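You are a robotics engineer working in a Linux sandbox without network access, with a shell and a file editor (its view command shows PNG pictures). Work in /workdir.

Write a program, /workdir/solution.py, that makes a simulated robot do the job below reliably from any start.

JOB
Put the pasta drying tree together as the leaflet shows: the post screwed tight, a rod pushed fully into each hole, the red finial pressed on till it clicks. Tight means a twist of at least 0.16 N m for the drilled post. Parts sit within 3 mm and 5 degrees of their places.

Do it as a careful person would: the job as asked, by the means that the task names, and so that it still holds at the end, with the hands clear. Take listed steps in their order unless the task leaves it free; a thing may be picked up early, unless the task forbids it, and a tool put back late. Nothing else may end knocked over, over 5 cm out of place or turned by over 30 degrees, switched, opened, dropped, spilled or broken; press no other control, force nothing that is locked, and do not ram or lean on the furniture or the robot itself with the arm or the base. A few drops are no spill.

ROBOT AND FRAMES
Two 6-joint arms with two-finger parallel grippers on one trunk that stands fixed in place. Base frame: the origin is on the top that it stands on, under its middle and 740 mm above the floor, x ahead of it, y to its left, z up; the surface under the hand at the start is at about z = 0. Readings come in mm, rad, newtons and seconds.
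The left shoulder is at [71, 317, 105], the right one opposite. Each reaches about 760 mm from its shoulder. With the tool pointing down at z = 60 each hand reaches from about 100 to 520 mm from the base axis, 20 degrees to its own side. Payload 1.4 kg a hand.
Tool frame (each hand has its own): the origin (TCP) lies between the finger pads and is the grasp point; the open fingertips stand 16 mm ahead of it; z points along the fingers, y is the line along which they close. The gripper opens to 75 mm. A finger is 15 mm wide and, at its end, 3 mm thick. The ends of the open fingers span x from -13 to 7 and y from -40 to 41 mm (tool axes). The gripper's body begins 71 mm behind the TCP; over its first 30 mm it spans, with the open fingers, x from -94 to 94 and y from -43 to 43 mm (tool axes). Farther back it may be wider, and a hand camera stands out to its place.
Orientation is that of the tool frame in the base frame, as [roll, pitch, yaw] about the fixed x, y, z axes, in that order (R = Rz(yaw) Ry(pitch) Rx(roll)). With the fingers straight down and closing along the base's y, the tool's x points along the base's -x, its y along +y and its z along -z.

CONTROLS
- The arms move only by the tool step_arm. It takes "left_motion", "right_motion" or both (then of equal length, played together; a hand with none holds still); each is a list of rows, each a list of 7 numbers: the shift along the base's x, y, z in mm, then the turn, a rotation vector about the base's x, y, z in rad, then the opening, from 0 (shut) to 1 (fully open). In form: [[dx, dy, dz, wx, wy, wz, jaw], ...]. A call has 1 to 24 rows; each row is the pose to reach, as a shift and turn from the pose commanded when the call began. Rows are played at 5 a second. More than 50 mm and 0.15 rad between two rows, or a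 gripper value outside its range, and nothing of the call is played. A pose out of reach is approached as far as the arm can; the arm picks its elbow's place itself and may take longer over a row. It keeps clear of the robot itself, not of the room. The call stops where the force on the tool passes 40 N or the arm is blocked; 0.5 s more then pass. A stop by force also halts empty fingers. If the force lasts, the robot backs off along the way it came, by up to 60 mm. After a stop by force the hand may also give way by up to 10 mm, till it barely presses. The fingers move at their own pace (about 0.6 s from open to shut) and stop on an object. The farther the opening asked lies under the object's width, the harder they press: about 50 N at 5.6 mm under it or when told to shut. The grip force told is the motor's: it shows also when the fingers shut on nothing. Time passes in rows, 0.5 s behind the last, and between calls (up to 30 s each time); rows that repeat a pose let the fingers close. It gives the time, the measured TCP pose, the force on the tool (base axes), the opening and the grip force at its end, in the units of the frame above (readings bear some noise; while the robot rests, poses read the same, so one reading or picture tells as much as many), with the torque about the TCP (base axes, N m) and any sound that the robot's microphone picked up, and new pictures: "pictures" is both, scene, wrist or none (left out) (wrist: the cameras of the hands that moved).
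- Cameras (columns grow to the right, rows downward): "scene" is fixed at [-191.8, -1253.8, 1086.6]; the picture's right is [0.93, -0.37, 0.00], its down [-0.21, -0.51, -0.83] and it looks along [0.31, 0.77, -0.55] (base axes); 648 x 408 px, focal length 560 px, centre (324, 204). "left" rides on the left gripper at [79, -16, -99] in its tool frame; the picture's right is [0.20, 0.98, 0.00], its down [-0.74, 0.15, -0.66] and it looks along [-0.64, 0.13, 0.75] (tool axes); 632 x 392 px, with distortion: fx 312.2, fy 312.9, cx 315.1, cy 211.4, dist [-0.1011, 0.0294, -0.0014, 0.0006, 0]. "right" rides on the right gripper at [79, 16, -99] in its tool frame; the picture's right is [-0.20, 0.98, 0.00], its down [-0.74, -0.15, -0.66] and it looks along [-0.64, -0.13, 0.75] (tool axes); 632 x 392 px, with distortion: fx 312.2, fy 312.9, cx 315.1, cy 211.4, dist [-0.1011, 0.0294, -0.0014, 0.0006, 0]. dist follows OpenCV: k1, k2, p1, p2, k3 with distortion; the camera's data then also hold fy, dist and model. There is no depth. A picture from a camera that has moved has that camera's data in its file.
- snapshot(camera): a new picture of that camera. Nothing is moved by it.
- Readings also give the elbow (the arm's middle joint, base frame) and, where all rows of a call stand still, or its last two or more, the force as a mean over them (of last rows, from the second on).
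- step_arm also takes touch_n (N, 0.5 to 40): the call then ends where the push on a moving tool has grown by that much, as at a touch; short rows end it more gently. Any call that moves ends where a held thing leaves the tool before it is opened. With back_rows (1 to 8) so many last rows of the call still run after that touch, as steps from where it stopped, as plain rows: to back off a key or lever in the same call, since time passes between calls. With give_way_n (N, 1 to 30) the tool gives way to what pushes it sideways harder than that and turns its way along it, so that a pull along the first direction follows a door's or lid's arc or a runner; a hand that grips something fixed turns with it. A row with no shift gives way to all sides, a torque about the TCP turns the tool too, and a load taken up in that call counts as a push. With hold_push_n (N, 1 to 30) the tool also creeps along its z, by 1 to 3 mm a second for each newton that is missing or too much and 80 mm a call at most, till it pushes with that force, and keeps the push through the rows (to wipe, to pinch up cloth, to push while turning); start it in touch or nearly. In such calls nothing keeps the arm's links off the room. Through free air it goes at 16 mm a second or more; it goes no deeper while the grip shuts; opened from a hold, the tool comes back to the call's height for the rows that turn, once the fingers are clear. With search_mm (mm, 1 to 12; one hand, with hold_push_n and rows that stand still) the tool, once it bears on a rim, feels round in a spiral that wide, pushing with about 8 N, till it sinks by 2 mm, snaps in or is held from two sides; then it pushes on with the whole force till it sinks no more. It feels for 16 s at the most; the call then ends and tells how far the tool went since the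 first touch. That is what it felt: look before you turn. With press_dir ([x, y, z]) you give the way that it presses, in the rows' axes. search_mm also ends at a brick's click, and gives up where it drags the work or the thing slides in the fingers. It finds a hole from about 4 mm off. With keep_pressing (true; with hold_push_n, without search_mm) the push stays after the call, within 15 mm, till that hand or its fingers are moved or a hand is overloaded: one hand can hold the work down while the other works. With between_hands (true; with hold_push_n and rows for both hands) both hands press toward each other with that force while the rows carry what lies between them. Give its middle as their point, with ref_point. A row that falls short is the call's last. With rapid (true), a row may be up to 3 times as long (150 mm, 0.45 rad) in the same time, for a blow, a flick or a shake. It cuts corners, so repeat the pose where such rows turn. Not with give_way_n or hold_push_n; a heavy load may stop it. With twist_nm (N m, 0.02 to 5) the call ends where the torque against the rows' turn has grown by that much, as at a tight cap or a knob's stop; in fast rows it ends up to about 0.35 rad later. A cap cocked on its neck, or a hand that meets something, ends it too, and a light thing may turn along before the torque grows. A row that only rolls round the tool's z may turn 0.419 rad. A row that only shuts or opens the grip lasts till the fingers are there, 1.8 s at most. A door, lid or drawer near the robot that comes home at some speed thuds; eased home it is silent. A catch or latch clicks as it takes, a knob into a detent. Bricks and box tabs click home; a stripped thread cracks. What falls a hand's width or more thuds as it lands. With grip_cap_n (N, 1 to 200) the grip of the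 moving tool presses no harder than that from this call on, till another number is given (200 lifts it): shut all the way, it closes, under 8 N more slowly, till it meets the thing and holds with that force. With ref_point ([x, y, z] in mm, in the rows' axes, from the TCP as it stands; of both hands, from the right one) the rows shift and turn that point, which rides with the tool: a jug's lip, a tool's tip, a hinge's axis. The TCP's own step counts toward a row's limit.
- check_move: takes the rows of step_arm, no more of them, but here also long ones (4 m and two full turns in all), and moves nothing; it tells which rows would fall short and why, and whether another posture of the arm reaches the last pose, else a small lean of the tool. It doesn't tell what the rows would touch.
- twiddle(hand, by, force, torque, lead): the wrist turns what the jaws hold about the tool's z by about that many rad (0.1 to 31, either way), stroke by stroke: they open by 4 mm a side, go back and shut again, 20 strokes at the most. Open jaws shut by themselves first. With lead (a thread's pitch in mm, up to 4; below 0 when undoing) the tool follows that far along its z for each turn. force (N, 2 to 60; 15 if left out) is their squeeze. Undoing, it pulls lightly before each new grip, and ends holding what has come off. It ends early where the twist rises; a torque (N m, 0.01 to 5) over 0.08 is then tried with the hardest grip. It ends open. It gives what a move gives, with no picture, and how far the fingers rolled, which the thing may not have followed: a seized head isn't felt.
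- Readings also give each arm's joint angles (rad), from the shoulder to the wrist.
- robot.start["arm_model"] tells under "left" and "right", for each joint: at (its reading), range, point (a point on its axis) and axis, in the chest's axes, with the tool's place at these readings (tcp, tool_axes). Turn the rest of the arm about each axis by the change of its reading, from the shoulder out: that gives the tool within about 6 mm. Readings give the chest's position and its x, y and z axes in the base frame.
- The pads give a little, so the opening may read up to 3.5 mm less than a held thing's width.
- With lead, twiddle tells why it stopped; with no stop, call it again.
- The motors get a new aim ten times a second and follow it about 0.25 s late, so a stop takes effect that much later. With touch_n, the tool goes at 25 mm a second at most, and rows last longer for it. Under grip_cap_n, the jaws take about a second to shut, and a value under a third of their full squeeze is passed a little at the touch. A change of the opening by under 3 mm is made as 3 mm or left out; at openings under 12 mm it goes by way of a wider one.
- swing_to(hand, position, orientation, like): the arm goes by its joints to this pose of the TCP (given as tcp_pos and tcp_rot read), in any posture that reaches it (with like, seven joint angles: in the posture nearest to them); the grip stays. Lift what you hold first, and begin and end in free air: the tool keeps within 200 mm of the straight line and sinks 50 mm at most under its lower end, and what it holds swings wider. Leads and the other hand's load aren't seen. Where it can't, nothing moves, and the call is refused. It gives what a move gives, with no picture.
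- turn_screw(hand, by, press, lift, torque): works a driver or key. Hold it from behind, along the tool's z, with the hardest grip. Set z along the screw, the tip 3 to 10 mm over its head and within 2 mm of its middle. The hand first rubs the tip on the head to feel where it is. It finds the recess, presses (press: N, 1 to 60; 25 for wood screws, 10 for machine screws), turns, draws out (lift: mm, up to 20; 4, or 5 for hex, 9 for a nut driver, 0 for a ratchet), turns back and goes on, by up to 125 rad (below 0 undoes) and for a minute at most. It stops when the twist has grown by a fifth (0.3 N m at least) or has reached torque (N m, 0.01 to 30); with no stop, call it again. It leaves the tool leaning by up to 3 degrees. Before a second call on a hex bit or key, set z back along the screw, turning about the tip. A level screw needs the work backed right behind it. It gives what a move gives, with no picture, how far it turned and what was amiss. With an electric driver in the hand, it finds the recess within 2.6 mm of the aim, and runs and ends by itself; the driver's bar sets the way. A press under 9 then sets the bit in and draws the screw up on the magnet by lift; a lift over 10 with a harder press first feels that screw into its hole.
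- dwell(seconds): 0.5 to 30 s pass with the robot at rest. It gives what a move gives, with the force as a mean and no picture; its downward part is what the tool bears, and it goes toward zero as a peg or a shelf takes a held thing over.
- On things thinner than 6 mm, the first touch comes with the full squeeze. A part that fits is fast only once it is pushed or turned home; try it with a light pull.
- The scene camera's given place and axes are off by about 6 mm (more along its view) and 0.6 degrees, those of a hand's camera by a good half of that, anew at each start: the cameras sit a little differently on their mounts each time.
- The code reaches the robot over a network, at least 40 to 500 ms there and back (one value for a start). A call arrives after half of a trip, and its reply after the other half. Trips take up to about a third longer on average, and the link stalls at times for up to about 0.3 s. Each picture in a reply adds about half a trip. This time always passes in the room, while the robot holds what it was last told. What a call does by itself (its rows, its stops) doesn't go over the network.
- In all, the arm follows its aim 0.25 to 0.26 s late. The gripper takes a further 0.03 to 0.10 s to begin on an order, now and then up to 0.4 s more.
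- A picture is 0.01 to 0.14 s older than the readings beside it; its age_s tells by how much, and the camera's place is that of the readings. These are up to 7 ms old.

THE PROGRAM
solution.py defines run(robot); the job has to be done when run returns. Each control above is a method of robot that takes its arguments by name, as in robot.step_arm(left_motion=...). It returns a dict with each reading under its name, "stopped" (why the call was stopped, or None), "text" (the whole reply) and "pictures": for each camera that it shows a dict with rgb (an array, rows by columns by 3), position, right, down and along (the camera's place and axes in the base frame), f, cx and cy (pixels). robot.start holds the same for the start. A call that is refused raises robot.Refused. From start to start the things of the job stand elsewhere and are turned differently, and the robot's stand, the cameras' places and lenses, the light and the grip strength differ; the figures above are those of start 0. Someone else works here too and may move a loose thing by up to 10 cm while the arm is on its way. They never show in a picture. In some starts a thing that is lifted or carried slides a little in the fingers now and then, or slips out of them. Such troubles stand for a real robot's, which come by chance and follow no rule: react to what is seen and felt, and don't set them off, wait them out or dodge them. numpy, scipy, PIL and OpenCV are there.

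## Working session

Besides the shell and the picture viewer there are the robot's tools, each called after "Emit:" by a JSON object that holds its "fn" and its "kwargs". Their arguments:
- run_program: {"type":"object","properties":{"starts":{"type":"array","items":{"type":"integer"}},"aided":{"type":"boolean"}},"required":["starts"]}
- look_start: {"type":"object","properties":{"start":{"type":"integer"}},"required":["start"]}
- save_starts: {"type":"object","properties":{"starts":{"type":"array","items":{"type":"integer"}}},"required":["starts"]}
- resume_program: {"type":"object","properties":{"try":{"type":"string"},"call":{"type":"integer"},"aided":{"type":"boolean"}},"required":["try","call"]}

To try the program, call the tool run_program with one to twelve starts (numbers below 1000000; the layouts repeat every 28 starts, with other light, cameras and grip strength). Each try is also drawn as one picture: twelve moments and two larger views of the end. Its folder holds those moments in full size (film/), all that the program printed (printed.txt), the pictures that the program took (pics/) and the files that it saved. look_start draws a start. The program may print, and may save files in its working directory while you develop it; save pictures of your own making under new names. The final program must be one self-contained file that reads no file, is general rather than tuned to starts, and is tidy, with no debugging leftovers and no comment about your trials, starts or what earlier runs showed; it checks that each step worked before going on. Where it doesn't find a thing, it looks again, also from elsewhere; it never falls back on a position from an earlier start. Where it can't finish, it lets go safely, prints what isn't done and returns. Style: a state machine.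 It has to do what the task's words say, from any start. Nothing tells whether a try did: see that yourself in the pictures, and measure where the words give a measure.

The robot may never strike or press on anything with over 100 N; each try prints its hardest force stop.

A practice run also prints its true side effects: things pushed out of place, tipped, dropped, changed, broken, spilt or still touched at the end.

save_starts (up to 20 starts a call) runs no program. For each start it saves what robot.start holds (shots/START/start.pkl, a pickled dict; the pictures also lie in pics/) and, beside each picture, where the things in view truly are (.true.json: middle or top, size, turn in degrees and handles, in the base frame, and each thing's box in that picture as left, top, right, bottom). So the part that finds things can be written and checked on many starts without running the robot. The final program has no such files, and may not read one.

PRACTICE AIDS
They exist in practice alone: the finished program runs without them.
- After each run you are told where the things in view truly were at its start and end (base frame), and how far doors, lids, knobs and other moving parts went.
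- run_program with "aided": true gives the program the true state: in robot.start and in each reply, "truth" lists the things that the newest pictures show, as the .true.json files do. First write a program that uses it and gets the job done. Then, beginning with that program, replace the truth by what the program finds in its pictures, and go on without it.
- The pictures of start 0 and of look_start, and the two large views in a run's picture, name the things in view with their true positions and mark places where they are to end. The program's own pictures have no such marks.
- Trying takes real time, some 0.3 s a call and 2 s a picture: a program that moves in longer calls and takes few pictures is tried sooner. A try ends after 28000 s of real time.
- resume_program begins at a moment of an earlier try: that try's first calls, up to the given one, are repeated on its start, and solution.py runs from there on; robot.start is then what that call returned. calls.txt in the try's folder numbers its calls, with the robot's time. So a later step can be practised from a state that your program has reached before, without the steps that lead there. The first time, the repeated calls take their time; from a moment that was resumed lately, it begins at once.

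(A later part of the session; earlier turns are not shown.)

```bash
cd /workdir && cat src/c_motion.py src/g_hands.py
```

```text
# -------------------------------------------------------- keeping arms clear

def body_spheres():
    """Spheres round an arm's links as rows of link, centre in the link's axes, radius."""
    rows = [(1, 0, 0, z, 48) for z in (60, 110, 160, 210, 264)]
    rows += [(2, x, 0, 60, 44) for x in (10, 60, 110, 160, 205, 245)]
    rows += [(3, 35, 0, 10, 44), (3, 74, 0, 62, 44), (3, 74, 0, 0, 42), (5, 40, 0, 0, 38)]
    rows += [(6, -44, y, -82, 29) for y in (-25, 0, 25)]
    rows += [(6, x, y, -82, 13) for x in (-83, -5) for y in (-31, -10, 10, 31)]
    rows += [(6, x, 0, z, r) for x, z, r in ((0, -118, 11), (20, -116, 12), (40, -113, 14), (60, -110, 16))]
    return np.array(rows, float)


BODY = body_spheres()
FINGER = np.array([[3, 2, 13, 4], [-6, 2, 13, 4], [-1, 3, 4, 5], [-12, 3, 4, 5], [-8, 6, -8, 8], [-20, 6, -8, 8],
                   [-14, 9, -24, 11], [-29, 9, -24, 11], [-19, 13, -41, 15], [-40, 11, -40, 14],
                   [-27, 17, -58, 18], [-52, 15, -62, 19]], float)
CAMERA_BALL = np.array([84.0, 16, -105, 22])
NOTHING = np.zeros((0, 4))
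FOREARM_MIDDLE, FIRST_TOOL_BALL, FIRST_FINGER_BALL = 8, 15, len(BODY) + 1


def tool_spheres(hand, width):
    fingers = [(FINGER + [0, width / 2, 0, 0]) * [1, s, 1, 1] for s in (-1, 1)]
    return np.vstack([CAMERA_BALL * [1, -SIDE[hand], 1, 1], *fingers])


def arm_spheres(hand, q, width, held=()):
    """Centres (n, m, 3) and radii (m) of the spheres round an arm and what it holds."""
    extra = np.vstack([tool_spheres(hand, width), np.reshape(held, (-1, 4))])
    balls = np.vstack([BODY, np.c_[np.full(len(extra), 6), extra]])
    link = balls[:, 0].astype(int)
    points, frames = chain(hand, q)
    return points[:, link] + np.einsum("nmij,mj->nmi", frames[:, link], balls[:, 1:4]), balls[:, 4]


def tool_gap(hand, width, T, other_width):
    """The clearance between a hand's gripper and the other one, whose pose T is given in the first one's axes."""
    mine, theirs = (np.vstack([BODY[FIRST_TOOL_BALL:, 1:], tool_spheres(h, w)]) for h, w in ((hand, width), (OTHER[hand], other_width)))
    return (cdist(mine[:, :3], apply(T, theirs[:, :3])) - mine[:, 3:] - theirs[:, 3]).min()


def beads(c):
    """Spheres along a capsule."""
    count = int(norm(c[3:6] - c[:3]) / (1.5 * c[6])) + 2
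    return np.c_[np.linspace(c[:3], c[3:6], count), np.full(count, c[6] + 1)]


FIXTURES = [capsule([-10, 0, 0], [-10, 0, 900], 35), capsule([-10, 0, 0], [-10, 0, 40], 65)] + \
           [capsule(ARM_BASE[h] * [1, 1, 0], ARM_BASE[h], 62) for h in HANDS]


# -------------------------------------------------------------------- motion

class Trouble(Exception):
    """A step did not work out."""


class Arm:
    def __init__(self, hand, reply):
        self.hand, self.model = hand, ArmModel(hand)
        self.command = pose_read(hand, reply)
        self.jaw = float(np.clip(reply[hand + "_grip_width"], 0, OPEN))
        self.part, self.grip, self.held, self.grasp = None, None, NOTHING, None
        self.bias = np.zeros(6)
        self.read(reply, True)

    def carry(self, part=None, grip=None):
        """Notes the part that the hand carries, and its pose in tool axes."""
        self.part, self.grip = part, grip
        self.held = beads(moved_capsule(grip, part.solid)) if part else NOTHING

    def holds(self, part):
        return self.jaw == 0 and abs(self.width - part.width) < 2.3 + part.width / 10

    def load(self, q):
        if not self.part:
            return np.zeros(6)
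        return joint_torques(self.hand, q, -EZ * self.part.weight, self.held[:, :3].mean(0))

    def read(self, reply, free):
        """Takes in a reply; in free air, a lag well beyond the friction means the command lies elsewhere."""
        self.motors = motor_angles(self.hand, reply)
        self.width = reply[self.hand + "_grip_width"]
        load = self.load(self.motors)
        rest = self.motors - load / STIFFNESS
        self.aim = ik(self.hand, self.command)
        if self.aim is None:
            self.aim, self.command = rest, fk(self.hand, rest)
        lag = self.aim - rest
        band = stiction(self.hand, self.motors, load if free else load - lag * STIFFNESS)
        if free:
            self.aim = rest + np.clip(lag, -band - 0.012, band + 0.012)
            self.command = fk(self.hand, self.aim)
        self.way = np.clip(lag / band, -1, 1)
        self.strain = np.zeros(6) if free else (self.way * band - lag) * STIFFNESS
        self.q = self.motors + self.model.error(self.motors, self.way, load + self.strain)
        self.pose = fk(self.hand, self.q)

    def aim_for(self, q, way, push=None):
        """The motor command that brings the joints to the true angles q when they arrive going this way.

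        push is a force for the tool to exert there, and the point in tool axes at which it does."""
        load = self.load(q) - (0 if push is None else joint_torques(self.hand, q, *push))
        return q - self.model.error(q, way, load) - load / STIFFNESS + stiction(self.hand, q, load) * way


def paced(hand, aims, pace):
    """Resamples a path of motor commands into rows that keep within a row's limits."""
    fine = np.vstack([np.linspace(a, b, 8, endpoint=False) for a, b in zip(aims, aims[1:])] + [aims[-1:]])
    points, frames = chain(hand, fine)
    turns = Rotation.from_matrix(frames[1:, 6] @ frames[:-1, 6].transpose(0, 2, 1)).magnitude()
    cost = np.max([norm(np.diff(points[:, 6], axis=0), axis=1) / 42, turns / 0.135,
                   abs(np.diff(fine, axis=0)).max(1) / 0.2], 0) / pace
    total = np.r_[0, np.cumsum(cost + 1e-9)]
    steps = np.ones(int(total[-1]) + 1) if total[-1] < 1 else np.r_[0.5, np.ones(int(total[-1])), 0.5]
    marks = np.cumsum(steps) / steps.sum() * total[-1]
    return np.column_stack([np.interp(marks, total, fine[:, j]) for j in range(6)])


class Rig:
    """Both arms and their cameras, in true poses."""

    def __init__(self, robot):
        self.robot = robot
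        self.arms = {h: Arm(h, robot.start) for h in HANDS}
        self.touching, self.jolted = set(), set()
        self.reply = robot.start

    def take(self, reply):
        self.reply = reply
        for hand, arm in self.arms.items():
            arm.read(reply, hand not in self.touching)

    def play(self, aims, jaws=None, rest=1, **options):
        """Plays rows of motor commands for one or both hands."""
        count = max(len(rows) for rows in aims.values()) + rest
        poses, openings = {}, {}
        for hand, rows in aims.items():
            poses[hand] = [fk(hand, np.clip(rows[min(i, len(rows) - 1)], COMMAND_LOW, COMMAND_HIGH)) for i in range(count)]
            wanted = np.atleast_1d((jaws or {}).get(hand, self.arms[hand].jaw))
            openings[hand] = [float(wanted[min(i, len(wanted) - 1)]) for i in range(count)]
        for part in np.array_split(np.arange(count), -(-count // 24)):
            motions = {}
            for hand in aims:
                start = self.arms[hand].command
                motions[hand + "_motion"] = [
                    np.r_[poses[hand][i][:3, 3] - start[:3, 3], rotvec(poses[hand][i][:3, :3] @ start[:3, :3].T),
                          np.clip(openings[hand][i] / OPEN, 0, 1)].tolist() for i in part]
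            reply = self.robot.step_arm(**motions, **options)
            failure = reply["stopped"] or "out of reach" * ("out of reach" in reply["text"])
            for hand in aims:
                self.arms[hand].command = pose_read(hand, reply) if failure else poses[hand][part[-1]]
                self.arms[hand].jaw = openings[hand][part[-1]]
            self.take(reply)
            if failure:
                self.jolted.update(aims)
                #: say('  STOP', _n(self), extra(reply))
                raise Trouble(f"a move ended early ({failure})")

    def rows(self, hand, path, pace=1.0, push=None):
        """Rows of motor commands along a path of true joint angles."""
        arm = self.arms[hand]
        aims, way, last = [arm.aim], arm.way, arm.q
        for q in path:
            way = np.clip(way + (q - last) / 0.002, -1, 1)
            aims.append(arm.aim_for(q, way, push))
            last = q
        return paced(hand, np.array(aims), pace)

    def follow(self, hand, path, pace=1.0, jaw=None, push=None, **options):
        if path is None or np.isnan(path).any():
            raise Trouble(f"the {hand} arm finds no way")
        self.play({hand: self.rows(hand, path, pace, push)}, None if jaw is None else {hand: jaw}, **options)

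    def creep(self, hand, T, out, point):
        """Comes in to a pose with each joint going one way, so that it trails its command alike each time.

        That is repeated, with the miss taken off, till a point of the tool arrives on its line."""
        arm, goal = self.arms[hand], ik(hand, T)
        run = goal - ik(hand, shifted(T, 6 * out))
        way = np.where(run < 0, -1.0, 1.0)
        run = way * (np.maximum(abs(run), 0.008) + 2.2 * stiction(hand, goal, arm.load(goal)))
        for _ in range(3):
            aim = arm.aim_for(goal, way) + arm.bias
            rows = [paced(hand, np.array([arm.aim, aim - run]), 0.4), aim - np.outer([1, 0.7, 0.45, 0.25, 0.1, 0], run)]
            self.play({hand: np.vstack(rows)})
            arm.bias = np.clip(arm.bias + 0.6 * (goal - arm.q), -0.02, 0.02)
            if norm(across(apply(arm.pose, point) - apply(T, point), out)) < 1.0:
                break

    def press(self, hand, step, forces, point):
        """Moves on by a short step, with the command as far ahead as it is now, and then adds each force in turn."""
        arm = self.arms[hand]
        aims = [arm.aim, arm.aim + ik(hand, shifted(arm.pose, step)) - arm.q]
        aims += [aims[1] + joint_torques(hand, arm.q, force, point) / STIFFNESS for force in forces]
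        legs = [np.linspace(a, b, 4)[[1, 2, 3, 3]] for a, b in zip(aims, aims[1:]) if abs(b - a).max() > 1e-4]
        self.play({hand: np.vstack(legs)})

    def lean(self, pushes):
        """Has each hand exert a force: pushes holds its joint angles, the force and the point in tool axes."""
        aims = {h: self.arms[h].aim_for(q, np.zeros(6), push) for h, (q, *push) in pushes.items()}
        count = max(len(paced(h, np.array([self.arms[h].aim, aim]), 0.35)) for h, aim in aims.items())
        self.play({h: np.linspace(self.arms[h].aim, aim, count + 2)[1:] for h, aim in aims.items()}, rest=3)

    def heave(self, pushes):
        """Like lean, but for a moment only, in which the arms can give more than they can keep up."""
        self.play({h: [self.arms[h].aim_for(q, np.zeros(6), push)] * HEAVE_ROWS + [self.arms[h].aim] for h, (q, *push) in pushes.items()}, rapid=True)

    def relax(self, *hands):
        self.lean({hand: (self.arms[hand].q, np.zeros(3), np.zeros(3)) for hand in hands})

    def shake_down(self, hand):
        """A dying wiggle leaves the joints in the middle of their friction, which tells where the command lies."""
        arm = self.arms[hand]
        self.touching.add(hand)
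        band = stiction(hand, arm.q, arm.load(arm.q)) * [1, 1, -1, 1, -1, 1]
        self.play({hand: arm.aim + np.outer([2.4, -2, 1.7, -1.45, 1.2, -1, 0.8, -0.6, 0], band)})
        arm.command = fk(hand, arm.motors - arm.load(arm.q) / STIFFNESS)
        self.touching.discard(hand)
        self.jolted.discard(hand)
        self.take(self.reply)

    def set_jaw(self, hand, width):
        self.play({hand: [self.arms[hand].aim]}, {hand: width}, rest=2)
        return self.arms[hand].width

    def look(self, hand, margin=3):
        arm = self.arms[hand]
        picture = self.robot.snapshot(camera=hand)["pictures"][hand]
        view = View(picture, arm.pose @ arm.model.mount)
        for hull in finger_hulls(arm.width):
            view.hide(apply(arm.pose, hull), margin)
        return view


# ------------------------------------------------------- what the hands can do

ASIDE = {h: np.array([0.7 * SIDE[h], -0.45, 0.15, 1.15, 0, 0]) for h in HANDS}
TABLE_SPOTS = np.array([[x, y, 15] for x in (140, 350, 560) for y in range(-660, 700, 220) if (x, y) != (140, 0)], float)

# A way to take a part: how much it is disliked, the tool's pose in the part's axes,
# the step back in tool axes from which the hand comes, and the opening with which it comes.
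Grasp = collections.namedtuple("Grasp", "cost T back jaw")


def crosswise(along, around, pitch, depth):
    """A tool pose across a cylinder, in the cylinder's axes; the camera is towards its lower end.

    The tool points the way around, dips by pitch towards that end, and has the axis depth ahead of its TCP."""
    z = level(around)
    return backed(pose(np.column_stack([-EZ, np.cross(EZ, z), z]) @ rot(EY * pitch), EZ * along), depth)


def elevation(out):
    return np.arcsin(out[2])


def nearer_hand(point):
    return min(HANDS, key=lambda hand: norm(point - ARM_BASE[hand]))


class Hands:
    """Planned moves, looks and grasps."""

    def __init__(self, robot):
        self.rig = Rig(robot)
        self.arms, self.world = self.rig.arms, World(self.rig)

    def carrier(self, part):
        return next((hand for hand in HANDS if self.arms[hand].part is part), None)

    def go(self, hand, q, jaw=None, oust=True, **allow):
        """Moves through free air; with oust, the other hand makes way if it must and can."""
        if q is None:
            raise Trouble(f"the {hand} arm can't reach")
        self.withdraw(hand)
        allow["width"] = max(self.arms[hand].width, jaw or 0)
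        other, path = OTHER[hand], None
        if oust and (other not in self.rig.touching or self.arms[other].jaw):
            if self.world.gaps(hand, q, **allow) >= min(25, self.world.gaps(hand, q, other=NOTHING, **allow)):
                path = self.world.route(hand, q, 300, **allow)
            if path is None:
                self.go(other, ASIDE[other], oust=False)
        if path is None:
            path = self.world.route(hand, q, 2000, **allow)
        self.rig.follow(hand, path, 0.75 if self.arms[hand].part is POST else 1.0, jaw)

    def stand_aside(self, hand):
        if abs(self.arms[hand].q - ASIDE[hand]).max() > 0.1:
            self.go(hand, ASIDE[hand])

    def slide(self, hand, T, pace=0.4, **options):
        self.rig.follow(hand, self.world.straight(hand, self.arms[hand].pose, T, spare=0.0), pace, **options)

    def look(self, hand):
        view = self.rig.look(hand)
        view.screens = self.world.screens(hand)
        return view

    def look_at(self, hand, points, distance, dislike, touch=()):
        self.withdraw(hand)
        self.go(hand, self.world.viewpoint(hand, points, distance, dislike, touch), None if self.arms[hand].part else OPEN, False)
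        return self.look(hand)

    def search(self, finder, near):
        """Looks over the table, ever farther from a place, till finder makes something of the views."""
        spots = TABLE_SPOTS + self.world.random.normal(0, 30, TABLE_SPOTS.shape) * [1, 1, 0]
        spots = [near * [1, 1, 0]] * 3 + sorted(spots, key=lambda spot: norm(spot - near))
        free = [hand for hand in HANDS if hand not in self.rig.touching and not self.arms[hand].part]
        views = []
        for i, spot in enumerate(spots):
            hand = min(free, key=lambda h: norm(spot - ARM_BASE[h]))
            if OTHER[hand] in free:
                self.stand_aside(OTHER[hand])
            out = unit(EZ + 0.45 * level(2.1 * i))
            q = self.world.viewpoint(hand, spot + 70 * ring(5), 300, lambda o: 2 * angle(o, out))
            if q is not None:
                self.go(hand, q, OPEN)
                views.append(self.look(hand))
            if views and i in (2, 7, 14, len(spots) - 1):
                found = finder(views)
                if found:
                    return found
        raise Trouble("a part is nowhere to be seen")

    def close_on(self, hand, part, T, grasp):
        """Advances from the step back to a pose and grips there."""
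        arm = self.arms[hand]
        arm.grasp = grasp
        self.rig.touching.add(hand)
        self.slide(hand, T, 0.3)
        self.rig.set_jaw(hand, 0)
        if not arm.holds(part):
            raise Trouble(f"the {hand} hand missed the {part.name}")

    def let_go(self, hand):
        arm = self.arms[hand]
        self.rig.set_jaw(hand, arm.grasp.jaw if arm.grasp else OPEN)
        arm.carry()

    def leave(self, hand, grasp):
        """Lets go of a part that its seat now bears; grasp tells the way out."""
        arm = self.arms[hand]
        arm.carry()
        arm.grasp = grasp
        self.rig.relax(hand)
        self.let_go(hand)

    def withdraw(self, hand):
        """Backs out of a grasp, turning a little if the straight way is shut. After a failure the next try goes less far."""
        arm = self.arms[hand]
        if arm.grasp is None:
            return
        clear, ways = arm.pose @ pose(p=arm.grasp.back), []
        for size in np.linspace(0, 0.4, 80):
            turn = self.world.random.normal(0, size, 3) * [1, 0.6, 0.3]
            path = self.world.straight(hand, arm.pose, clear @ pose(rot(turn)), spare=0.0)
            if path is not None:
                gap = self.world.gaps(hand, path, held=NOTHING, touch=["table", "post", "rod"], floor=0).min()
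                ways.append((min(gap, 6) - 10 * norm(turn), path))
        arm.grasp = arm.grasp._replace(back=0.6 * arm.grasp.back)
        self.rig.follow(hand, max(ways, key=lambda way: way[0], default=(0, None))[1], 0.5, rest=0)
        arm.grasp = None
        self.rig.touching.discard(hand)

    def plan_pick(self, hand, part, T, grasps, neighbours):
        """The best liked grasp that a hand can make on a lying part, with its fingers clear of the neighbours."""
        best = None
        for grasp in sorted(grasps, key=lambda g: g.cost):
            if best and best.cost <= grasp.cost:
                break
            allow = dict(width=grasp.jaw, held=NOTHING, other=NOTHING, touch=["table", "loose " + part.name])
            path = self.world.approach(hand, T @ grasp.T, grasp.back, 6, 0.05, floor=0, **allow)
            if path is not None:
                centres, radii = arm_spheres(hand, path, grasp.jaw)
                cost = grasp.cost + max(0, 3 - (capsule_gaps(centres, neighbours) - radii).min()) / 2
                cost += max(0, 12 - self.world.gaps(hand, path, floor=25, **allow).min()) / 3 + 20 * max(0, 0.1 - slack(path).min())
                best = min(best or grasp._replace(cost=cost), grasp._replace(cost=cost), key=lambda g: g.cost)
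        return best

    def pick(self, hand, seen, part, grasp):
        """Takes up a lying part, after fitting it to a last look from close by."""
        arm, q = self.arms[hand], ik(hand, seen.T @ grasp.T @ pose(p=grasp.back))
        centres, radii = arm_spheres(hand, q, OPEN)
        self.go(hand, q, grasp.jaw, floor=min(35, (self.world.height(centres) - radii).min()))
        self.world.things.pop("loose " + part.name, None)
        fit_together([seen, trusted(self.look(hand))], (8, 4, 2))
        if not seen.plain(0.6, 16):
            raise Trouble(f"the {part.name} isn't where it was")
        self.close_on(hand, part, seen.T @ grasp.T, grasp)
        arm.carry(part, part.centred(inv(arm.pose) @ seen.T))
        arm.grasp = grasp._replace(back=(grasp.back + 60 * self.world.up @ arm.pose[:3, :3]) / 2)
        self.withdraw(hand)
        if not arm.holds(part):
            raise Trouble(f"the {part.name} didn't come along")

    def meetings(self, giver, grasps):
        """Random pairs of a pose of the giving hand and a grasp that the other hand can reach, the easiest first."""
        world, taker, arm = self.world, OTHER[giver], self.arms[giver]
        tools = random_turns(world.random, 100000)
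        tools[:, :3, 3] = world.random.uniform([140, -420, 90], [520, 420, 460], (len(tools), 3))
        given = ik_all(giver, tools)
        easy = np.flatnonzero(world.within(giver, tools, given, 0.15))[:6000]
        easy = easy[world.gaps(giver, given[easy], OPEN, other=NOTHING) > 20].repeat(60)
        tools, given, choice = tools[easy], given[easy], world.random.integers(len(grasps), size=len(easy))
        targets = tools @ arm.grip @ np.array([grasp.T for grasp in grasps])[choice]
        taken = ik_all(taker, targets)
        cost = sum(np.maximum(0, 0.4 - slack(q)) + 0.15 * q[:, 4] ** 2 for q in (given, taken))
        cost += 0.05 * abs((given - arm.q) * JOINT_COST).max(1) + tools[:, 2, 3] / 200 + abs(tools[:, 1, 3]) / 600
        cost += np.array([grasp.cost for grasp in grasps])[choice]
        easy = np.flatnonzero(world.within(taker, targets, taken, 0.15))
        return [(tools[i], grasps[choice[i]]) for i in easy[np.argsort(cost[easy])]]

    def plan_meeting(self, giver, offer):
        """Where the other hand can take a part over, by one of the grasps that offer() draws at random; None if nowhere."""
        world, taker, arm = self.world, OTHER[giver], self.arms[giver]

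        def room(grasp):
            moments = [(0, 0, arm.width), (14, 0, arm.width)] + [(0, t, grasp.jaw) for t in np.linspace(0, 1, 7)]
            return min(tool_gap(giver, arm.width + eased, arm.grip @ grasp.T @ pose(p=t * grasp.back), width) for eased, t, width in moments)

        offers = [(grasp, room(grasp)) for grasp in (offer() for _ in range(600))]
        least = 4.5 if arm.part is FINIAL else 1.0
        grasps = [grasp._replace(cost=grasp.cost + max(0, least + 5 - gap) / 6) for grasp, gap in offers if gap > least]
        for tool, grasp in self.meetings(giver, grasps) if grasps else ():
            giving = world.approach(giver, tool, -55 * EZ, 15, width=OPEN, held=NOTHING, other=NOTHING)
            taking = world.approach(taker, tool @ arm.grip @ grasp.T, grasp.back, 20, width=grasp.jaw, other=NOTHING)
            if giving is not None and taking is not None:
                palm = world.body(giver, giving[-1], arm.width, NOTHING)[:FIRST_FINGER_BALL]
                if world.gaps(taker, taking, grasp.jaw, other=palm).min() > 18:
                    return giving[-1], taking[0], grasp
        return None

    def hand_over(self, giver, given, waiting, grasp):
        taker = OTHER[giver]
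        giving, taking = self.arms[giver], self.arms[taker]
        part = giving.part
        self.go(giver, given)
        self.go(taker, waiting, grasp.jaw, False)
        seen = self.in_hand(giver)
        fit_together([seen, trusted(self.look(giver))], (10, 6, 3, 2))
        theirs = loose(self.look(giver))
        seen = Body(part, seen.T if seen.plain() else giving.pose @ giving.grip, seen.spread / 2, seen.about, carrier=theirs)
        fit_widely([seen, theirs, trusted(self.look(taker))], (8, 5, 3, 2, 1.5), 6 * np.vstack([np.eye(3), -np.eye(3)]))
        if not seen.plain():
            raise Trouble(f"the {part.name} isn't seen in the {giver} hand")
        self.rig.touching.add(giver)
        self.close_on(taker, part, seen.T @ grasp.T, grasp)
        taking.carry(part, part.centred(inv(taking.pose) @ seen.T))
        giving.carry()
        taking.grasp, giving.grasp = None, Grasp(0, None, -55 * EZ, part.width + 16)
        self.let_go(giver)
        self.withdraw(giver)
        self.rig.touching.clear()
        if not taking.holds(part):
            raise Trouble(f"the {part.name} was lost between the hands")

    def enter(self, hand, measure, sunk):
        """Pecks at a seat till the carried part has sunk into it: by sunk[0] at once, or by the next values after a drag or two.

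        measure() tells the tool pose that puts the part on the seat's mouth, the way out, and the part's end in tool axes.
        Returns what it told last."""
        arm = self.arms[hand]
        arm.bias = np.zeros(6)

        def offset():
            mouth, out, end = told = measure()
            off = apply(arm.pose, end) - apply(mouth, end)
            #: say('  off', _n(self.rig), across(off, out), 'depth', -off @ out)
            return told, across(off, out), -off @ out

        mouth, out, end = measure()
        for _ in range(8):
            self.rig.creep(hand, shifted(mouth, 4 * out), out, end)
            (mouth, out, end), aside, depth = offset()
            if norm(aside) > 1.8:
                continue
            self.rig.touching.add(hand)
            arm.grasp = Grasp(0, None, 25 * out @ arm.pose[:3, :3], arm.width + 25)
            self.rig.press(hand, out * (depth - 4) - aside / 2, [-2.5 * out], end)
            for least, drag in zip(sunk, (2.0, 3.0, None)):
                told, aside, depth = offset()
                if depth > least + 1.5 * max(norm(aside) - 1.3, 0) and norm(aside) < 5:
                    return told
                if drag is None or norm(aside) > 5:
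                    break
                self.rig.press(hand, np.zeros(3), [-unit(aside) * drag, np.zeros(3)], end)
            self.withdraw(hand)
            mouth, out, end = measure()
        raise Trouble(f"the {arm.part.name} doesn't find its seat")

    def in_hand(self, hand):
        """The carried part as a body that may have slid between the pads."""
        arm = self.arms[hand]
        if not arm.holds(arm.part):
            raise Trouble(f"the {arm.part.name} has slipped out")
        spread = [4, 0.8, 4, 0.08 if arm.part is FINIAL else 0.012, 0.08, 0.03]
        return Body(arm.part, arm.pose @ arm.grip, spread, inv(arm.grip)[:3, 3], pinched=arm.part is ROD)

    def lay_down(self, hand, avoid):
        """Sets the carried part on the table, as flat as the grip allows and clear of these capsules."""
        world, arm, options = self.world, self.arms[hand], []
        for _ in range(4000):
            T = pose(tool_axes(*world.random.uniform([-2, 0, -2.4], [2, 1.5, 2.4])), world.random.uniform([220, -450, 0], [420, 450, 0]))
            T = shifted(T, -world.up * (world.height(apply(T, arm.held[:, :3])) - arm.held[:, 3]).min())
            if world.reach(hand, T) is not None and capsule_gaps(apply(T, arm.held[:, :3]), avoid).min() > 45:
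                options.append((world.height(apply(T, arm.held[:, :3])).mean() + abs(T[1, 3]) / 20, T))
        for _, T in sorted(options, key=lambda option: option[0]):
            back = 70 * world.up @ T[:3, :3]
            path = world.approach(hand, T, back, other=NOTHING, touch=["table"], floor=25)
            if path is not None:
                self.go(hand, path[0])
                self.rig.touching.add(hand)
                arm.grasp = Grasp(0, None, back, arm.width + 20)
                self.slide(hand, T, 0.15)
                self.let_go(hand)
                return self.withdraw(hand)
        raise Trouble(f"no place to lay the {arm.part.name} down")
```

```bash
cd /workdir && cat src/h_tree.py src/f_world.py
```

```text
# ----------------------------------------------------------- working the tree

CROWN = pose(p=EZ * (POST_LENGTH + COLLAR_END))
POST_DEPTH, POST_BACK, POST_JAW = 4.0, -55 * EZ, 66.0
ROD_SLANT, LONG_TAIL, ROD_JAW, FINIAL_JAW = 12 * DEG, 64.0, 34.0, 58.0
PITCHES, GIVING_PITCH, UPRIGHT_PITCH = np.arange(-180, 180, 7.2) * DEG, -125 * DEG, 55 * DEG
ROUND_ABOUT = np.vstack([13 * ring(5), 26 * ring(9)])
HARDEST_PUSH, HOLDER_SHARE, TREE_WEIGHT = 34.0, 0.78, 6.5


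def lengthwise(around, tail=42.0):
    """The grasp for pushing a rod: nearly along it, with that much of its upper end between the fingers."""
    T = pose(rot(EZ * around), EZ * (ROD_LENGTH / 2 - tail)) @ FLIP @ pose(rot(-EY * ROD_SLANT)) @ pose(p=6 * EX)
    return Grasp(0.0, T, (tail + 30) * T[2, :3], ROD_JAW + 6)


def on_finial(around, pitch, skew=0.0):
    return Grasp(0.0, crosswise(0, around, pitch, 8) @ pose(rot(EZ * skew)) @ pose(p=2 * EX), -50 * EZ, FINIAL_JAW)


def on_post(post, height, yaw, pitch):
    """A tool pose round the standing post; yaw is the tool's heading in the base frame."""
    return post @ crosswise(height, yaw - heading(post[:3, 0]), pitch, POST_DEPTH)


def tree_things(post, filled):
    return {"post": POST.capsules(post), "rods": [c for k in range(filled) for c in ROD.capsules(post @ seated_rod(k))]}


class TreeWork(Hands):
    """Seeing, holding and turning the tree. The hand nearer to it is the holder, the other the pusher.

    filled counts the rods that are home; proud is how far the next one stands out, once it sticks in its hole."""

    def __init__(self, robot):
        super().__init__(robot)
        self.post, self.tight, self.filled, self.proud, self.crowned = None, False, 0, None, False
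        self.holder, self.pusher = HANDS

    def stood_up(self, post):
        return turned(post, turn_onto(post[:3, 2], self.world.up), apply(post, EZ * 150))

    def place_tree(self, post):
        post = self.stood_up(post)
        self.post = shifted(post, self.world.up * (FOOT_HEIGHT - self.world.height(post[:3, 3])))
        self.world.things.update(tree_things(self.post, self.filled))
        self.world.things["rod"] = [] if self.proud is None else ROD.capsules(self.post @ seated_rod(self.filled, self.proud))
        self.world.things["finial"] = FINIAL.capsules(self.post @ CROWN @ pose(p=8 * EZ)) if self.crowned else []

    def tree_bodies(self, turn=0.08):
        """The tree as bodies to fit, the post first."""
        post = Body(drilled(range(self.filled, HOLES)) if self.tight else POST, self.post, [4, 4, 3, 0.008, 0.008, turn], EZ * 150)
        rods = [Body(ROD, self.post @ seated_rod(k), [0.3, 0.3, 0.7, 0.008, 0.008, 0], -EZ * 60, carrier=post)
                for k in range(self.filled)]
        foot = Body(FOOT, self.post, [0.3, 0.3, 0.3 if self.tight else 5, 0, 0, 0], carrier=post)
        return [post, foot] + rods

    def see_tree(self, *views, swing=0.0):
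        """Corrects the tree's place, and its turn by as much as swing."""
        bodies = self.tree_bodies(0.0 if swing else 0.08)[:2 if swing else None]
        fit_widely(bodies + [trusted(*views)], (12, 6, 3, 2, 1.5), ROUND_ABOUT)
        if not bodies[0].plain(0.35 if swing else 0.55):
            raise Trouble("the tree isn't where it was")
        if swing:
            self.place_tree(with_holes(views, bodies[0].T, self.filled, swing)[1])
            return self.see_tree(*views)
        self.place_tree(bodies[0].T)
        return bodies

    def swing_path(self, hand, T):
        """The way to another pose for a hand whose open fingers are round the post; None if there is none."""
        arm = self.arms[hand]
        if arm.grasp is None or norm(apply(inv(self.post), arm.pose[:3, 3])[:2]) > 20:
            return None
        path = self.world.straight(hand, arm.pose, T, EZ * POST_DEPTH)
        return None if path is None or self.world.gaps(hand, path, touch=["post"], floor=25).min() < 4 else path

    def grip_post(self, hand, height, yaw, pitch):
        T = on_post(self.post, height, yaw, pitch)
        swing = self.swing_path(hand, T)
        if swing is None:
            self.go(hand, self.world.reach(hand, T @ pose(p=POST_BACK), 0.02), POST_JAW, floor=25)
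        else:
            self.rig.follow(hand, swing, 0.9)
        self.see_tree(self.look(hand))
        self.close_on(hand, POST, on_post(self.post, height, yaw, pitch), Grasp(0, None, POST_BACK, POST_JAW))

    def plan_stroke(self, hand, wanted, drift, watched=False):
        """The grip from which a hand can draw the post aside by drift and turn it the farthest, clockwise above 0.

        Unless it watches, the other hand stands aside. Returns the angle and the grip's height, yaw and pitch, or None."""
        world, way, plans = self.world, np.copysign(1, wanted), []
        yaws = heading(self.post[:3, 3] - ARM_BASE[hand]) + way * np.arange(1.7, -1.71, -0.1)
        mate = self.arms[OTHER[hand]]
        other = world.body(mate.hand, mate.q if watched else ASIDE[mate.hand], mate.width, NOTHING) + [0, 0, 0, 15]
        allow = dict(width=POST_JAW, held=NOTHING, other=other, touch=["post"], floor=25)
        for height, pitch in itertools.product((180, 225, 264), (0.1, 0.35, 0.6)):
            poses = [on_post(self.post, height, yaw, pitch) for yaw in yaws]
            qs = [None if world.reach(hand, shifted(T, drift), 0.1) is None else world.reach(hand, T, 0.1) for T in poses] + [None]
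            for first, T in enumerate(poses):
                last = first
                while qs[last] is not None and (last - first - 1) / 10 < abs(wanted):
                    things = tree_things(self.post @ pose(rot(EZ * (yaws[last] - yaws[first]))), self.filled)
                    if (last - first) % 3 == 0 and world.gaps(hand, qs[last], things=things, **allow) < 6:
                        break
                    last += 1
                if last > first:
                    turn = min(abs(wanted), (last - first - 1) / 10)
                    worth = turn - height / 3000 - pitch / 5 - 0.03 * max(q[4] ** 2 for q in qs[first:last])
                    plans.append((worth, way * turn, height, yaws[first], pitch))
        for _, turn, *place in sorted(plans, reverse=True):
            T = on_post(self.post, *place)
            if world.approach(hand, T, POST_BACK, 6, **allow) is not None or self.swing_path(hand, T) is not None:
                return turn, place
        return None

    def best_stroke(self, wanted, drift):
        """The empty hand that can make the most of a stroke, by preference the holder, and its plan."""
        plans = {hand: self.plan_stroke(hand, wanted, drift) for hand in HANDS if not self.arms[hand].part}
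        if not any(plans.values()):
            raise Trouble("no room to turn the post")
        hand = max((h for h in plans if plans[h]), key=lambda h: abs(plans[h][0]) + 0.3 * (h == self.holder))
        return hand, plans[hand]

    def stroke(self, hand, plan, press, drift):
        """Turns the post while pressing it down and drawing it aside by drift."""
        arm, (turn, place) = self.arms[hand], plan
        self.grip_post(hand, *place)
        start, up = arm.pose, self.world.up
        poses = [shifted(turned(start, rot(-up * turn * t), apply(start, EZ * POST_DEPTH)), t * drift)
                 for t in np.linspace(0, 1, 5 + int(abs(turn) / 0.1))]
        self.rig.follow(hand, ik_all(hand, np.array(poses)), 0.8 if norm(drift) < 10 * abs(turn) else 0.3, push=(-up * press, EZ * POST_DEPTH))
        self.rig.lean({hand: (ik(hand, shifted(arm.pose, up * ((start - arm.pose)[:3, 3] @ up))), np.zeros(3), np.zeros(3))})
        self.place_tree(arm.pose @ inv(start) @ self.post)
        self.let_go(hand)

    def shift_tree(self, turn, drift):
        """Turns and slides the tree by one stroke, with its weight taken off the foot."""
        hand, plan = self.best_stroke(turn, drift)
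        self.stand_aside(OTHER[hand])
        self.stroke(hand, plan, -TREE_WEIGHT - self.filled * ROD.weight, drift)
        self.see_tree(self.look(hand), swing=0.15 + 0.2 * abs(plan[0]))

    def plan_push(self, post, grip):
        """The strongest way to push a rod into the next hole.

        Returns the force that it allows, the holder's height, yaw and pitch, and the rod's turn about itself."""
        world, k = self.world, self.filled
        hole, things = post @ hole_frame(k), tree_things(post, k)
        out, holds, pushes = hole[:3, 2], [], []
        back = (LONG_TAIL + 26) * grip[:3, 2]
        for around in np.arange(0, 360, 15) * DEG:
            T = post @ seated_rod(k) @ pose(rot(EZ * around)) @ inv(grip)
            path = world.approach(self.pusher, T, back, 8, 0.1, width=ROD_JAW, held=NOTHING, other=NOTHING, things=things, floor=35)
            if path is not None:
                force = min(world.strength(self.pusher, q, -out, grip[:3, 3]) for q in path[1:])
                pushes.append((force, 3 * slack(path).min(), path, around))
        for yaw, (rise, pitch) in itertools.product(np.arange(-100, 101, 10) * DEG + heading(out),
                                                    [(12, 0.0), (16, 0.17), (20, 0.35)] if pushes else []):
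            place = min(hole_mouth(k)[2] + rise, POST_LENGTH - 9), yaw, pitch
            T = on_post(post, *place)
            path = world.approach(self.holder, T, POST_BACK, 3, 0.1, width=POST_JAW, held=NOTHING, other=NOTHING,
                                  things=tree_things(post, k + 1), touch=["post"], floor=25)
            if path is not None:
                force = world.strength(self.holder, path[-1], out, apply(inv(T), hole[:3, 3])) / HOLDER_SHARE
                force = min(force, 22 / max(abs(out @ level(yaw)), 0.1))
                holds.append((force, 3 * slack(path).min(), world.body(self.holder, path[-1], POST_JAW, NOTHING), place))

        def worth(pair):
            return min(pair[0][0], pair[1][0], HARDEST_PUSH) + sum(0.03 * force + ease for force, ease, _, _ in pair)

        for push, hold in sorted(itertools.product(pushes, holds), key=worth, reverse=True)[:60]:
            if world.gaps(self.pusher, push[2], ROD_JAW, NOTHING, hold[2], floor=0, things={}).min() > 12:
                return min(push[0], hold[0], HARDEST_PUSH), hold[3], push[3]
        return 0.0, None, None

    def plan_crown(self, hand, grip):
        """The easiest tool pose that puts the finial in its place with this grip; None if there is none."""
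        world, plans = self.world, []
        for turn in np.arange(0, 360, 10) * DEG:
            T = self.post @ CROWN @ pose(rot(EZ * turn)) @ inv(grip)
            paths = [world.approach(hand, T, back, 8, 0.1, width=FINIAL_JAW, held=NOTHING, other=NOTHING, touch=["post"])
                     for back in (40 * world.up @ T[:3, :3], -40 * EZ)]
            if all(path is not None for path in paths):
                plans.append((min(slack(np.vstack(paths)).min(), 0.4) - 0.2 * abs(paths[0][0, 4]), T))
        return max(plans, key=lambda plan: plan[0], default=(0, None))[1]

    def crowning_pitches(self, hand):
        """The pitches of the grips with which this hand can set the finial on, with something to spare."""
        fits = [self.plan_crown(hand, inv(on_finial(0, pitch).T)) is not None for pitch in PITCHES]
        return PITCHES[ndimage.binary_erosion(fits)]

    def watching_place(self, hand, poses, *sight):
        """A viewpoint that leaves the other hand room for these poses; None if there is none."""
        self.world.things["sweep"] = [moved_capsule(T, capsule(WRIST[:3], [x, 0, -100], 55)) for T in poses for x in (-60, 65)]
        watch = self.world.viewpoint(hand, *sight)
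        del self.world.things["sweep"]
        return watch

    def plan_press(self, top):
        """The strongest way to press down on a point with shut fingertips: force, hand, tool axes and fingertip."""
        world, plans, hull = self.world, [], np.vstack(finger_hulls(0)[:2])
        for hand, yaw, pitch, roll in itertools.product(HANDS, np.arange(-1.3, 1.31, 0.1), np.arange(0.6, 1.5, 0.08), np.arange(-2, 2.1, 0.2)):
            axes = tool_axes(heading(top - ARM_BASE[hand]) + yaw, pitch, roll)
            tip = hull[(hull @ axes[2] + hull[:, 2] / 20).argmin()]
            T = pose(axes, top - axes @ tip)
            q = world.reach(hand, T, 0.1) if tip[2] > 0 else None
            if q is not None:
                plans.append((world.strength(hand, q, -world.up, tip), hand, T, tip))
        for force, hand, T, tip in sorted(plans, key=lambda plan: -plan[0]):
            if world.approach(hand, T, 25 * world.up @ T[:3, :3], 12, width=20, other=NOTHING, touch=["finial"]) is not None:
                return min(force, HARDEST_PUSH), hand, T[:3, :3], tip
        raise Trouble("the finial's top is out of reach")


# ------------------------------------------------------------- planning moves

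LOW_THINGS = 45.0
JOINT_COST = np.array([2.0, 2, 1.5, 1.3, 1.3, 1.2])


def clutter_spheres(points, heights):
    """Spheres round the clusters of spots that stand higher than the parts on the table."""
    points = points[(heights > LOW_THINGS + 25) & (norm(points[:, :2], axis=1) < 1000)]
    points = points[(cdist(points, points) < 35).sum(1) > 2]
    kept = points[np.unique(np.round(points / 35), axis=0, return_index=True)[1]]
    return np.c_[kept, np.full(len(kept), 28.0)]


class World:
    """The table and what stands on it, for keeping the arms clear of them and of each other."""

    def __init__(self, rig):
        self.rig, self.arms = rig, rig.arms
        self.up, self.base = EZ, np.zeros(3)
        self.things = {}
        self.clutter = NOTHING
        self.random = np.random.default_rng(0)

    def height(self, points):
        return (points - self.base) @ self.up

    def body(self, hand, q, width, held):
        """An arm as spheres that the other one keeps off, its links by a wider berth than its tool."""
        centres, radii = arm_spheres(hand, q, width, held)
        return np.c_[centres[0], radii + 10 * (np.arange(len(radii)) < FOREARM_MIDDLE)]

    def gaps(self, hand, qs, width=None, held=None, other=None, touch=(), floor=LOW_THINGS, things=None):
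        """The least clearance of each posture. The fingers and their load may meet the things named in touch."""
        arm = self.arms[hand]
        centres, radii = arm_spheres(hand, qs, arm.width if width is None else width, arm.held if held is None else held)
        gaps = self.height(centres) - floor
        if "table" in touch:
            gaps[:, FIRST_FINGER_BALL:] = 1e3
        for name, capsules in (self.things if things is None else things).items():
            part = slice(FIRST_FINGER_BALL if name in touch else None)
            gaps[:, part] = np.minimum(gaps[:, part], capsule_gaps(centres[:, part], capsules))
        gaps = np.minimum(gaps, capsule_gaps(centres, FIXTURES[:2]))
        tool = centres[:, FIRST_TOOL_BALL:]
        own = norm(tool[:, :, None] - centres[:, None, :FOREARM_MIDDLE], axis=-1) - radii[:FOREARM_MIDDLE]
        gaps[:, FIRST_TOOL_BALL:] = np.min([gaps[:, FIRST_TOOL_BALL:], capsule_gaps(tool, FIXTURES[2:]), own.min(-1)], 0)
        mate = self.arms[OTHER[hand]]
        balls = np.vstack([self.clutter, self.body(mate.hand, mate.q, mate.width, mate.held) if other is None else other])
        if len(balls):
            gaps = np.minimum(gaps, (cdist(centres.reshape(-1, 3), balls[:, :3]) - balls[:, 3]).min(1).reshape(gaps.shape))
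        return (gaps - radii).min(1)

    def route(self, hand, goal, attempts, margin=18.0, **allow):
        """A path of joint angles that keeps clear, or None. If need be, random branches grow from both ends till they meet."""
        ends = np.array([self.arms[hand].q, goal])
        tight = np.minimum(self.gaps(hand, ends, **allow) - 3, margin)
        if tight[1] < -6:
            return None

        def dense(a, b):
            return np.linspace(a, b, int(abs((b - a) * JOINT_COST).max() / 0.07) + 2)[1:]

        def free(qs):
            away = abs((qs[:, None] - ends) * JOINT_COST).max(2)
            wrist = chain(hand, qs * [0, 1, 1, 1, 1, 1])[0][:, 4, 0] - ARM_BASE[hand][0]
            return (wrist > 55) & (self.gaps(hand, qs, **allow) > np.minimum((tight + 20 * away).min(1), margin))

        def nearest(branches, q):
            return branches[norm((np.array([branch[-1] for branch in branches]) - q) * JOINT_COST, axis=1).argmin()]

        def shortened(stops):
            qs, path = np.vstack([dense(a, b) for a, b in zip(stops, stops[1:])]), stops[:1]
            while len(qs):
                far = next((i for i in range(len(qs) - 1, 0, -3) if free(dense(path[-1], qs[i])).all()), 0)
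                path, qs = path + list(dense(path[-1], qs[far])), qs[far + 1:]
            return np.array(path[1:])

        seeds = np.vstack([ends, np.c_[ends[:, :1], [HOME[1:]] * 2], ends - [0, 0.35, 0.3, 0, 0, 0]])
        sides, tip = [[[q]] for q in ends], goal
        for attempt in range(attempts):
            if tip is not None and free(dense(*(nearest(side, tip)[-1] for side in sides))).all():
                return shortened(nearest(sides[0], tip) + nearest(sides[1], tip)[::-1])
            target = self.random.normal(self.random.dirichlet(np.full(6, 0.3)) @ seeds, self.random.uniform(0, 0.2 + attempt ** 0.5 / 30))
            target = np.clip(target, Q_LOW + [0.2, 0.3, 0.6, 0.15, 0.3, 0.15], Q_HIGH - [0.2, 0.3, 0.15, 0.15, 0.3, 0.15])
            branch = nearest(sides[attempt % 2], target)
            qs = dense(branch[-1], target)
            count = np.r_[free(qs), False].argmin()
            tip = qs[count * 3 // 4] if count > 1 else None
            if tip is not None:
                sides[attempt % 2].append(branch + [tip])
        return None

    def within(self, hand, T, q, spare):
        """Whether postures keep something to spare to every limit."""
        wrist = (T @ WRIST)[..., :2] - ARM_BASE[hand][:2]
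        return (abs(q[..., 4]) < 1.41 - spare) & (q[..., 2] > 2 * spare - 1.1) & (norm(wrist, axis=-1) > 70) & \
            (slack(q) > spare) & (slack(q - self.arms[hand].model.offset) > spare)

    def reach(self, hand, T, spare=0.06, like=None):
        """Joint angles for a tool pose; None if it is out of reach."""
        q = ik(hand, T)
        return q if q is not None and self.within(hand, T, q, spare) and (like is None or abs(q - like).max() < 0.5) else None

    def straight(self, hand, A, B, about=(0, 0, 0), spare=0.02):
        """Joint angles that carry a point of the tool straight from pose A to pose B; None if out of reach."""
        turn, a, b = rotvec(B[:3, :3] @ A[:3, :3].T), apply(A, about), apply(B, about)
        path = []
        for t in np.linspace(0, 1, int(max(norm(b - a) / 12, norm(turn) / 0.06)) + 2)[1:]:
            q = self.reach(hand, shifted(turned(A, rot(t * turn), a), t * (b - a)), spare, path[-1] if path else None)
            if q is None:
                return None
            path.append(q)

    def approach(self, hand, T, back, margin=5.0, spare=0.08, **allow):
        """Joint angles from a step back, given in tool axes, up to a pose; None unless they are in reach and clear."""
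        path = []
        for t in (0, 1, 0.5):
            path.append(self.reach(hand, T @ pose(p=t * back), spare))
            if path[-1] is None:
                return None
        path = np.roll(path, -1, 0)
        return path if self.gaps(hand, path, **allow).min() > margin else None

    def strength(self, hand, q, way, point):
        """How hard a point of the tool can push this way, before the command lies too far off or out of range."""
        give = joint_torques(hand, q, way, point) / STIFFNESS
        shift, turn = np.split(jacobian(hand, q) @ give, 2)
        behind = shift - 80 * np.cross(turn, fk(hand, q)[:3, 2])
        offset = self.arms[hand].model.offset
        room = np.where(give > 0, COMMAND_HIGH - q + np.minimum(offset, 0), q - COMMAND_LOW - np.maximum(offset, 0)) - 0.02
        return min(55 / norm(behind), 80 / norm(shift), (room / np.maximum(abs(give), 1e-9)).min())

    def screens(self, hand):
        """What may stand between a hand's camera and the work: the other arm."""
        arm = self.arms[OTHER[hand]]
        centres, radii = arm_spheres(arm.hand, arm.q, arm.width)
        return list(np.c_[centres[0], centres[0], radii])

    def viewpoint(self, hand, points, distance, dislike, touch=()):
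        """A clear posture from which the camera sees the points; dislike rates the direction from them to it."""
        arm, count = self.arms[hand], 40000
        cameras = random_turns(self.random, count)
        out = -unit(np.einsum("nij,nj->ni", cameras[:, :3, :3], self.random.normal([0, -0.2, 1], [0.12, 0.08, 0], (count, 3))))
        far = 0.9 + self.random.exponential(0.3, count)
        cameras[:, :3, 3] = np.mean(points, 0) + out * distance * far[:, None]
        tools = cameras @ inv(arm.model.mount)
        qs = ik_all(hand, tools)
        cameras, out, far, qs = (a[self.within(hand, tools, qs, 0.1)] for a in (cameras, out, far, qs))
        seen = (points - cameras[:, None, :3, 3]) @ cameras[:, :3, :3]
        x, y = abs(seen[..., 0] / seen[..., 2]), seen[..., 1] / seen[..., 2]
        cut_off, behind_fingers = (x > 0.85) | (abs(y + 0.24) > 0.39), (x > 0.17) & (y > -0.2)
        cost = np.maximum(8 * cut_off, 3 * behind_fingers).mean(-1)
        cost += np.array([dislike(o) for o in out]) + 2 * far + 0.25 * abs((qs - arm.q) * JOINT_COST).max(1)
        screens = self.screens(hand) + [c for name, capsules in self.things.items() if name not in touch for c in capsules]
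        best, least = None, np.inf
        for i in np.argsort(cost):
            if cost[i] < least:
                total = cost[i] + 5 * hidden(cameras[i, :3, 3], points, screens).mean()
                if total < least and self.gaps(hand, qs[i], arm.width if arm.part else OPEN) > 22:
                    best, least = qs[i], total
        return best
```

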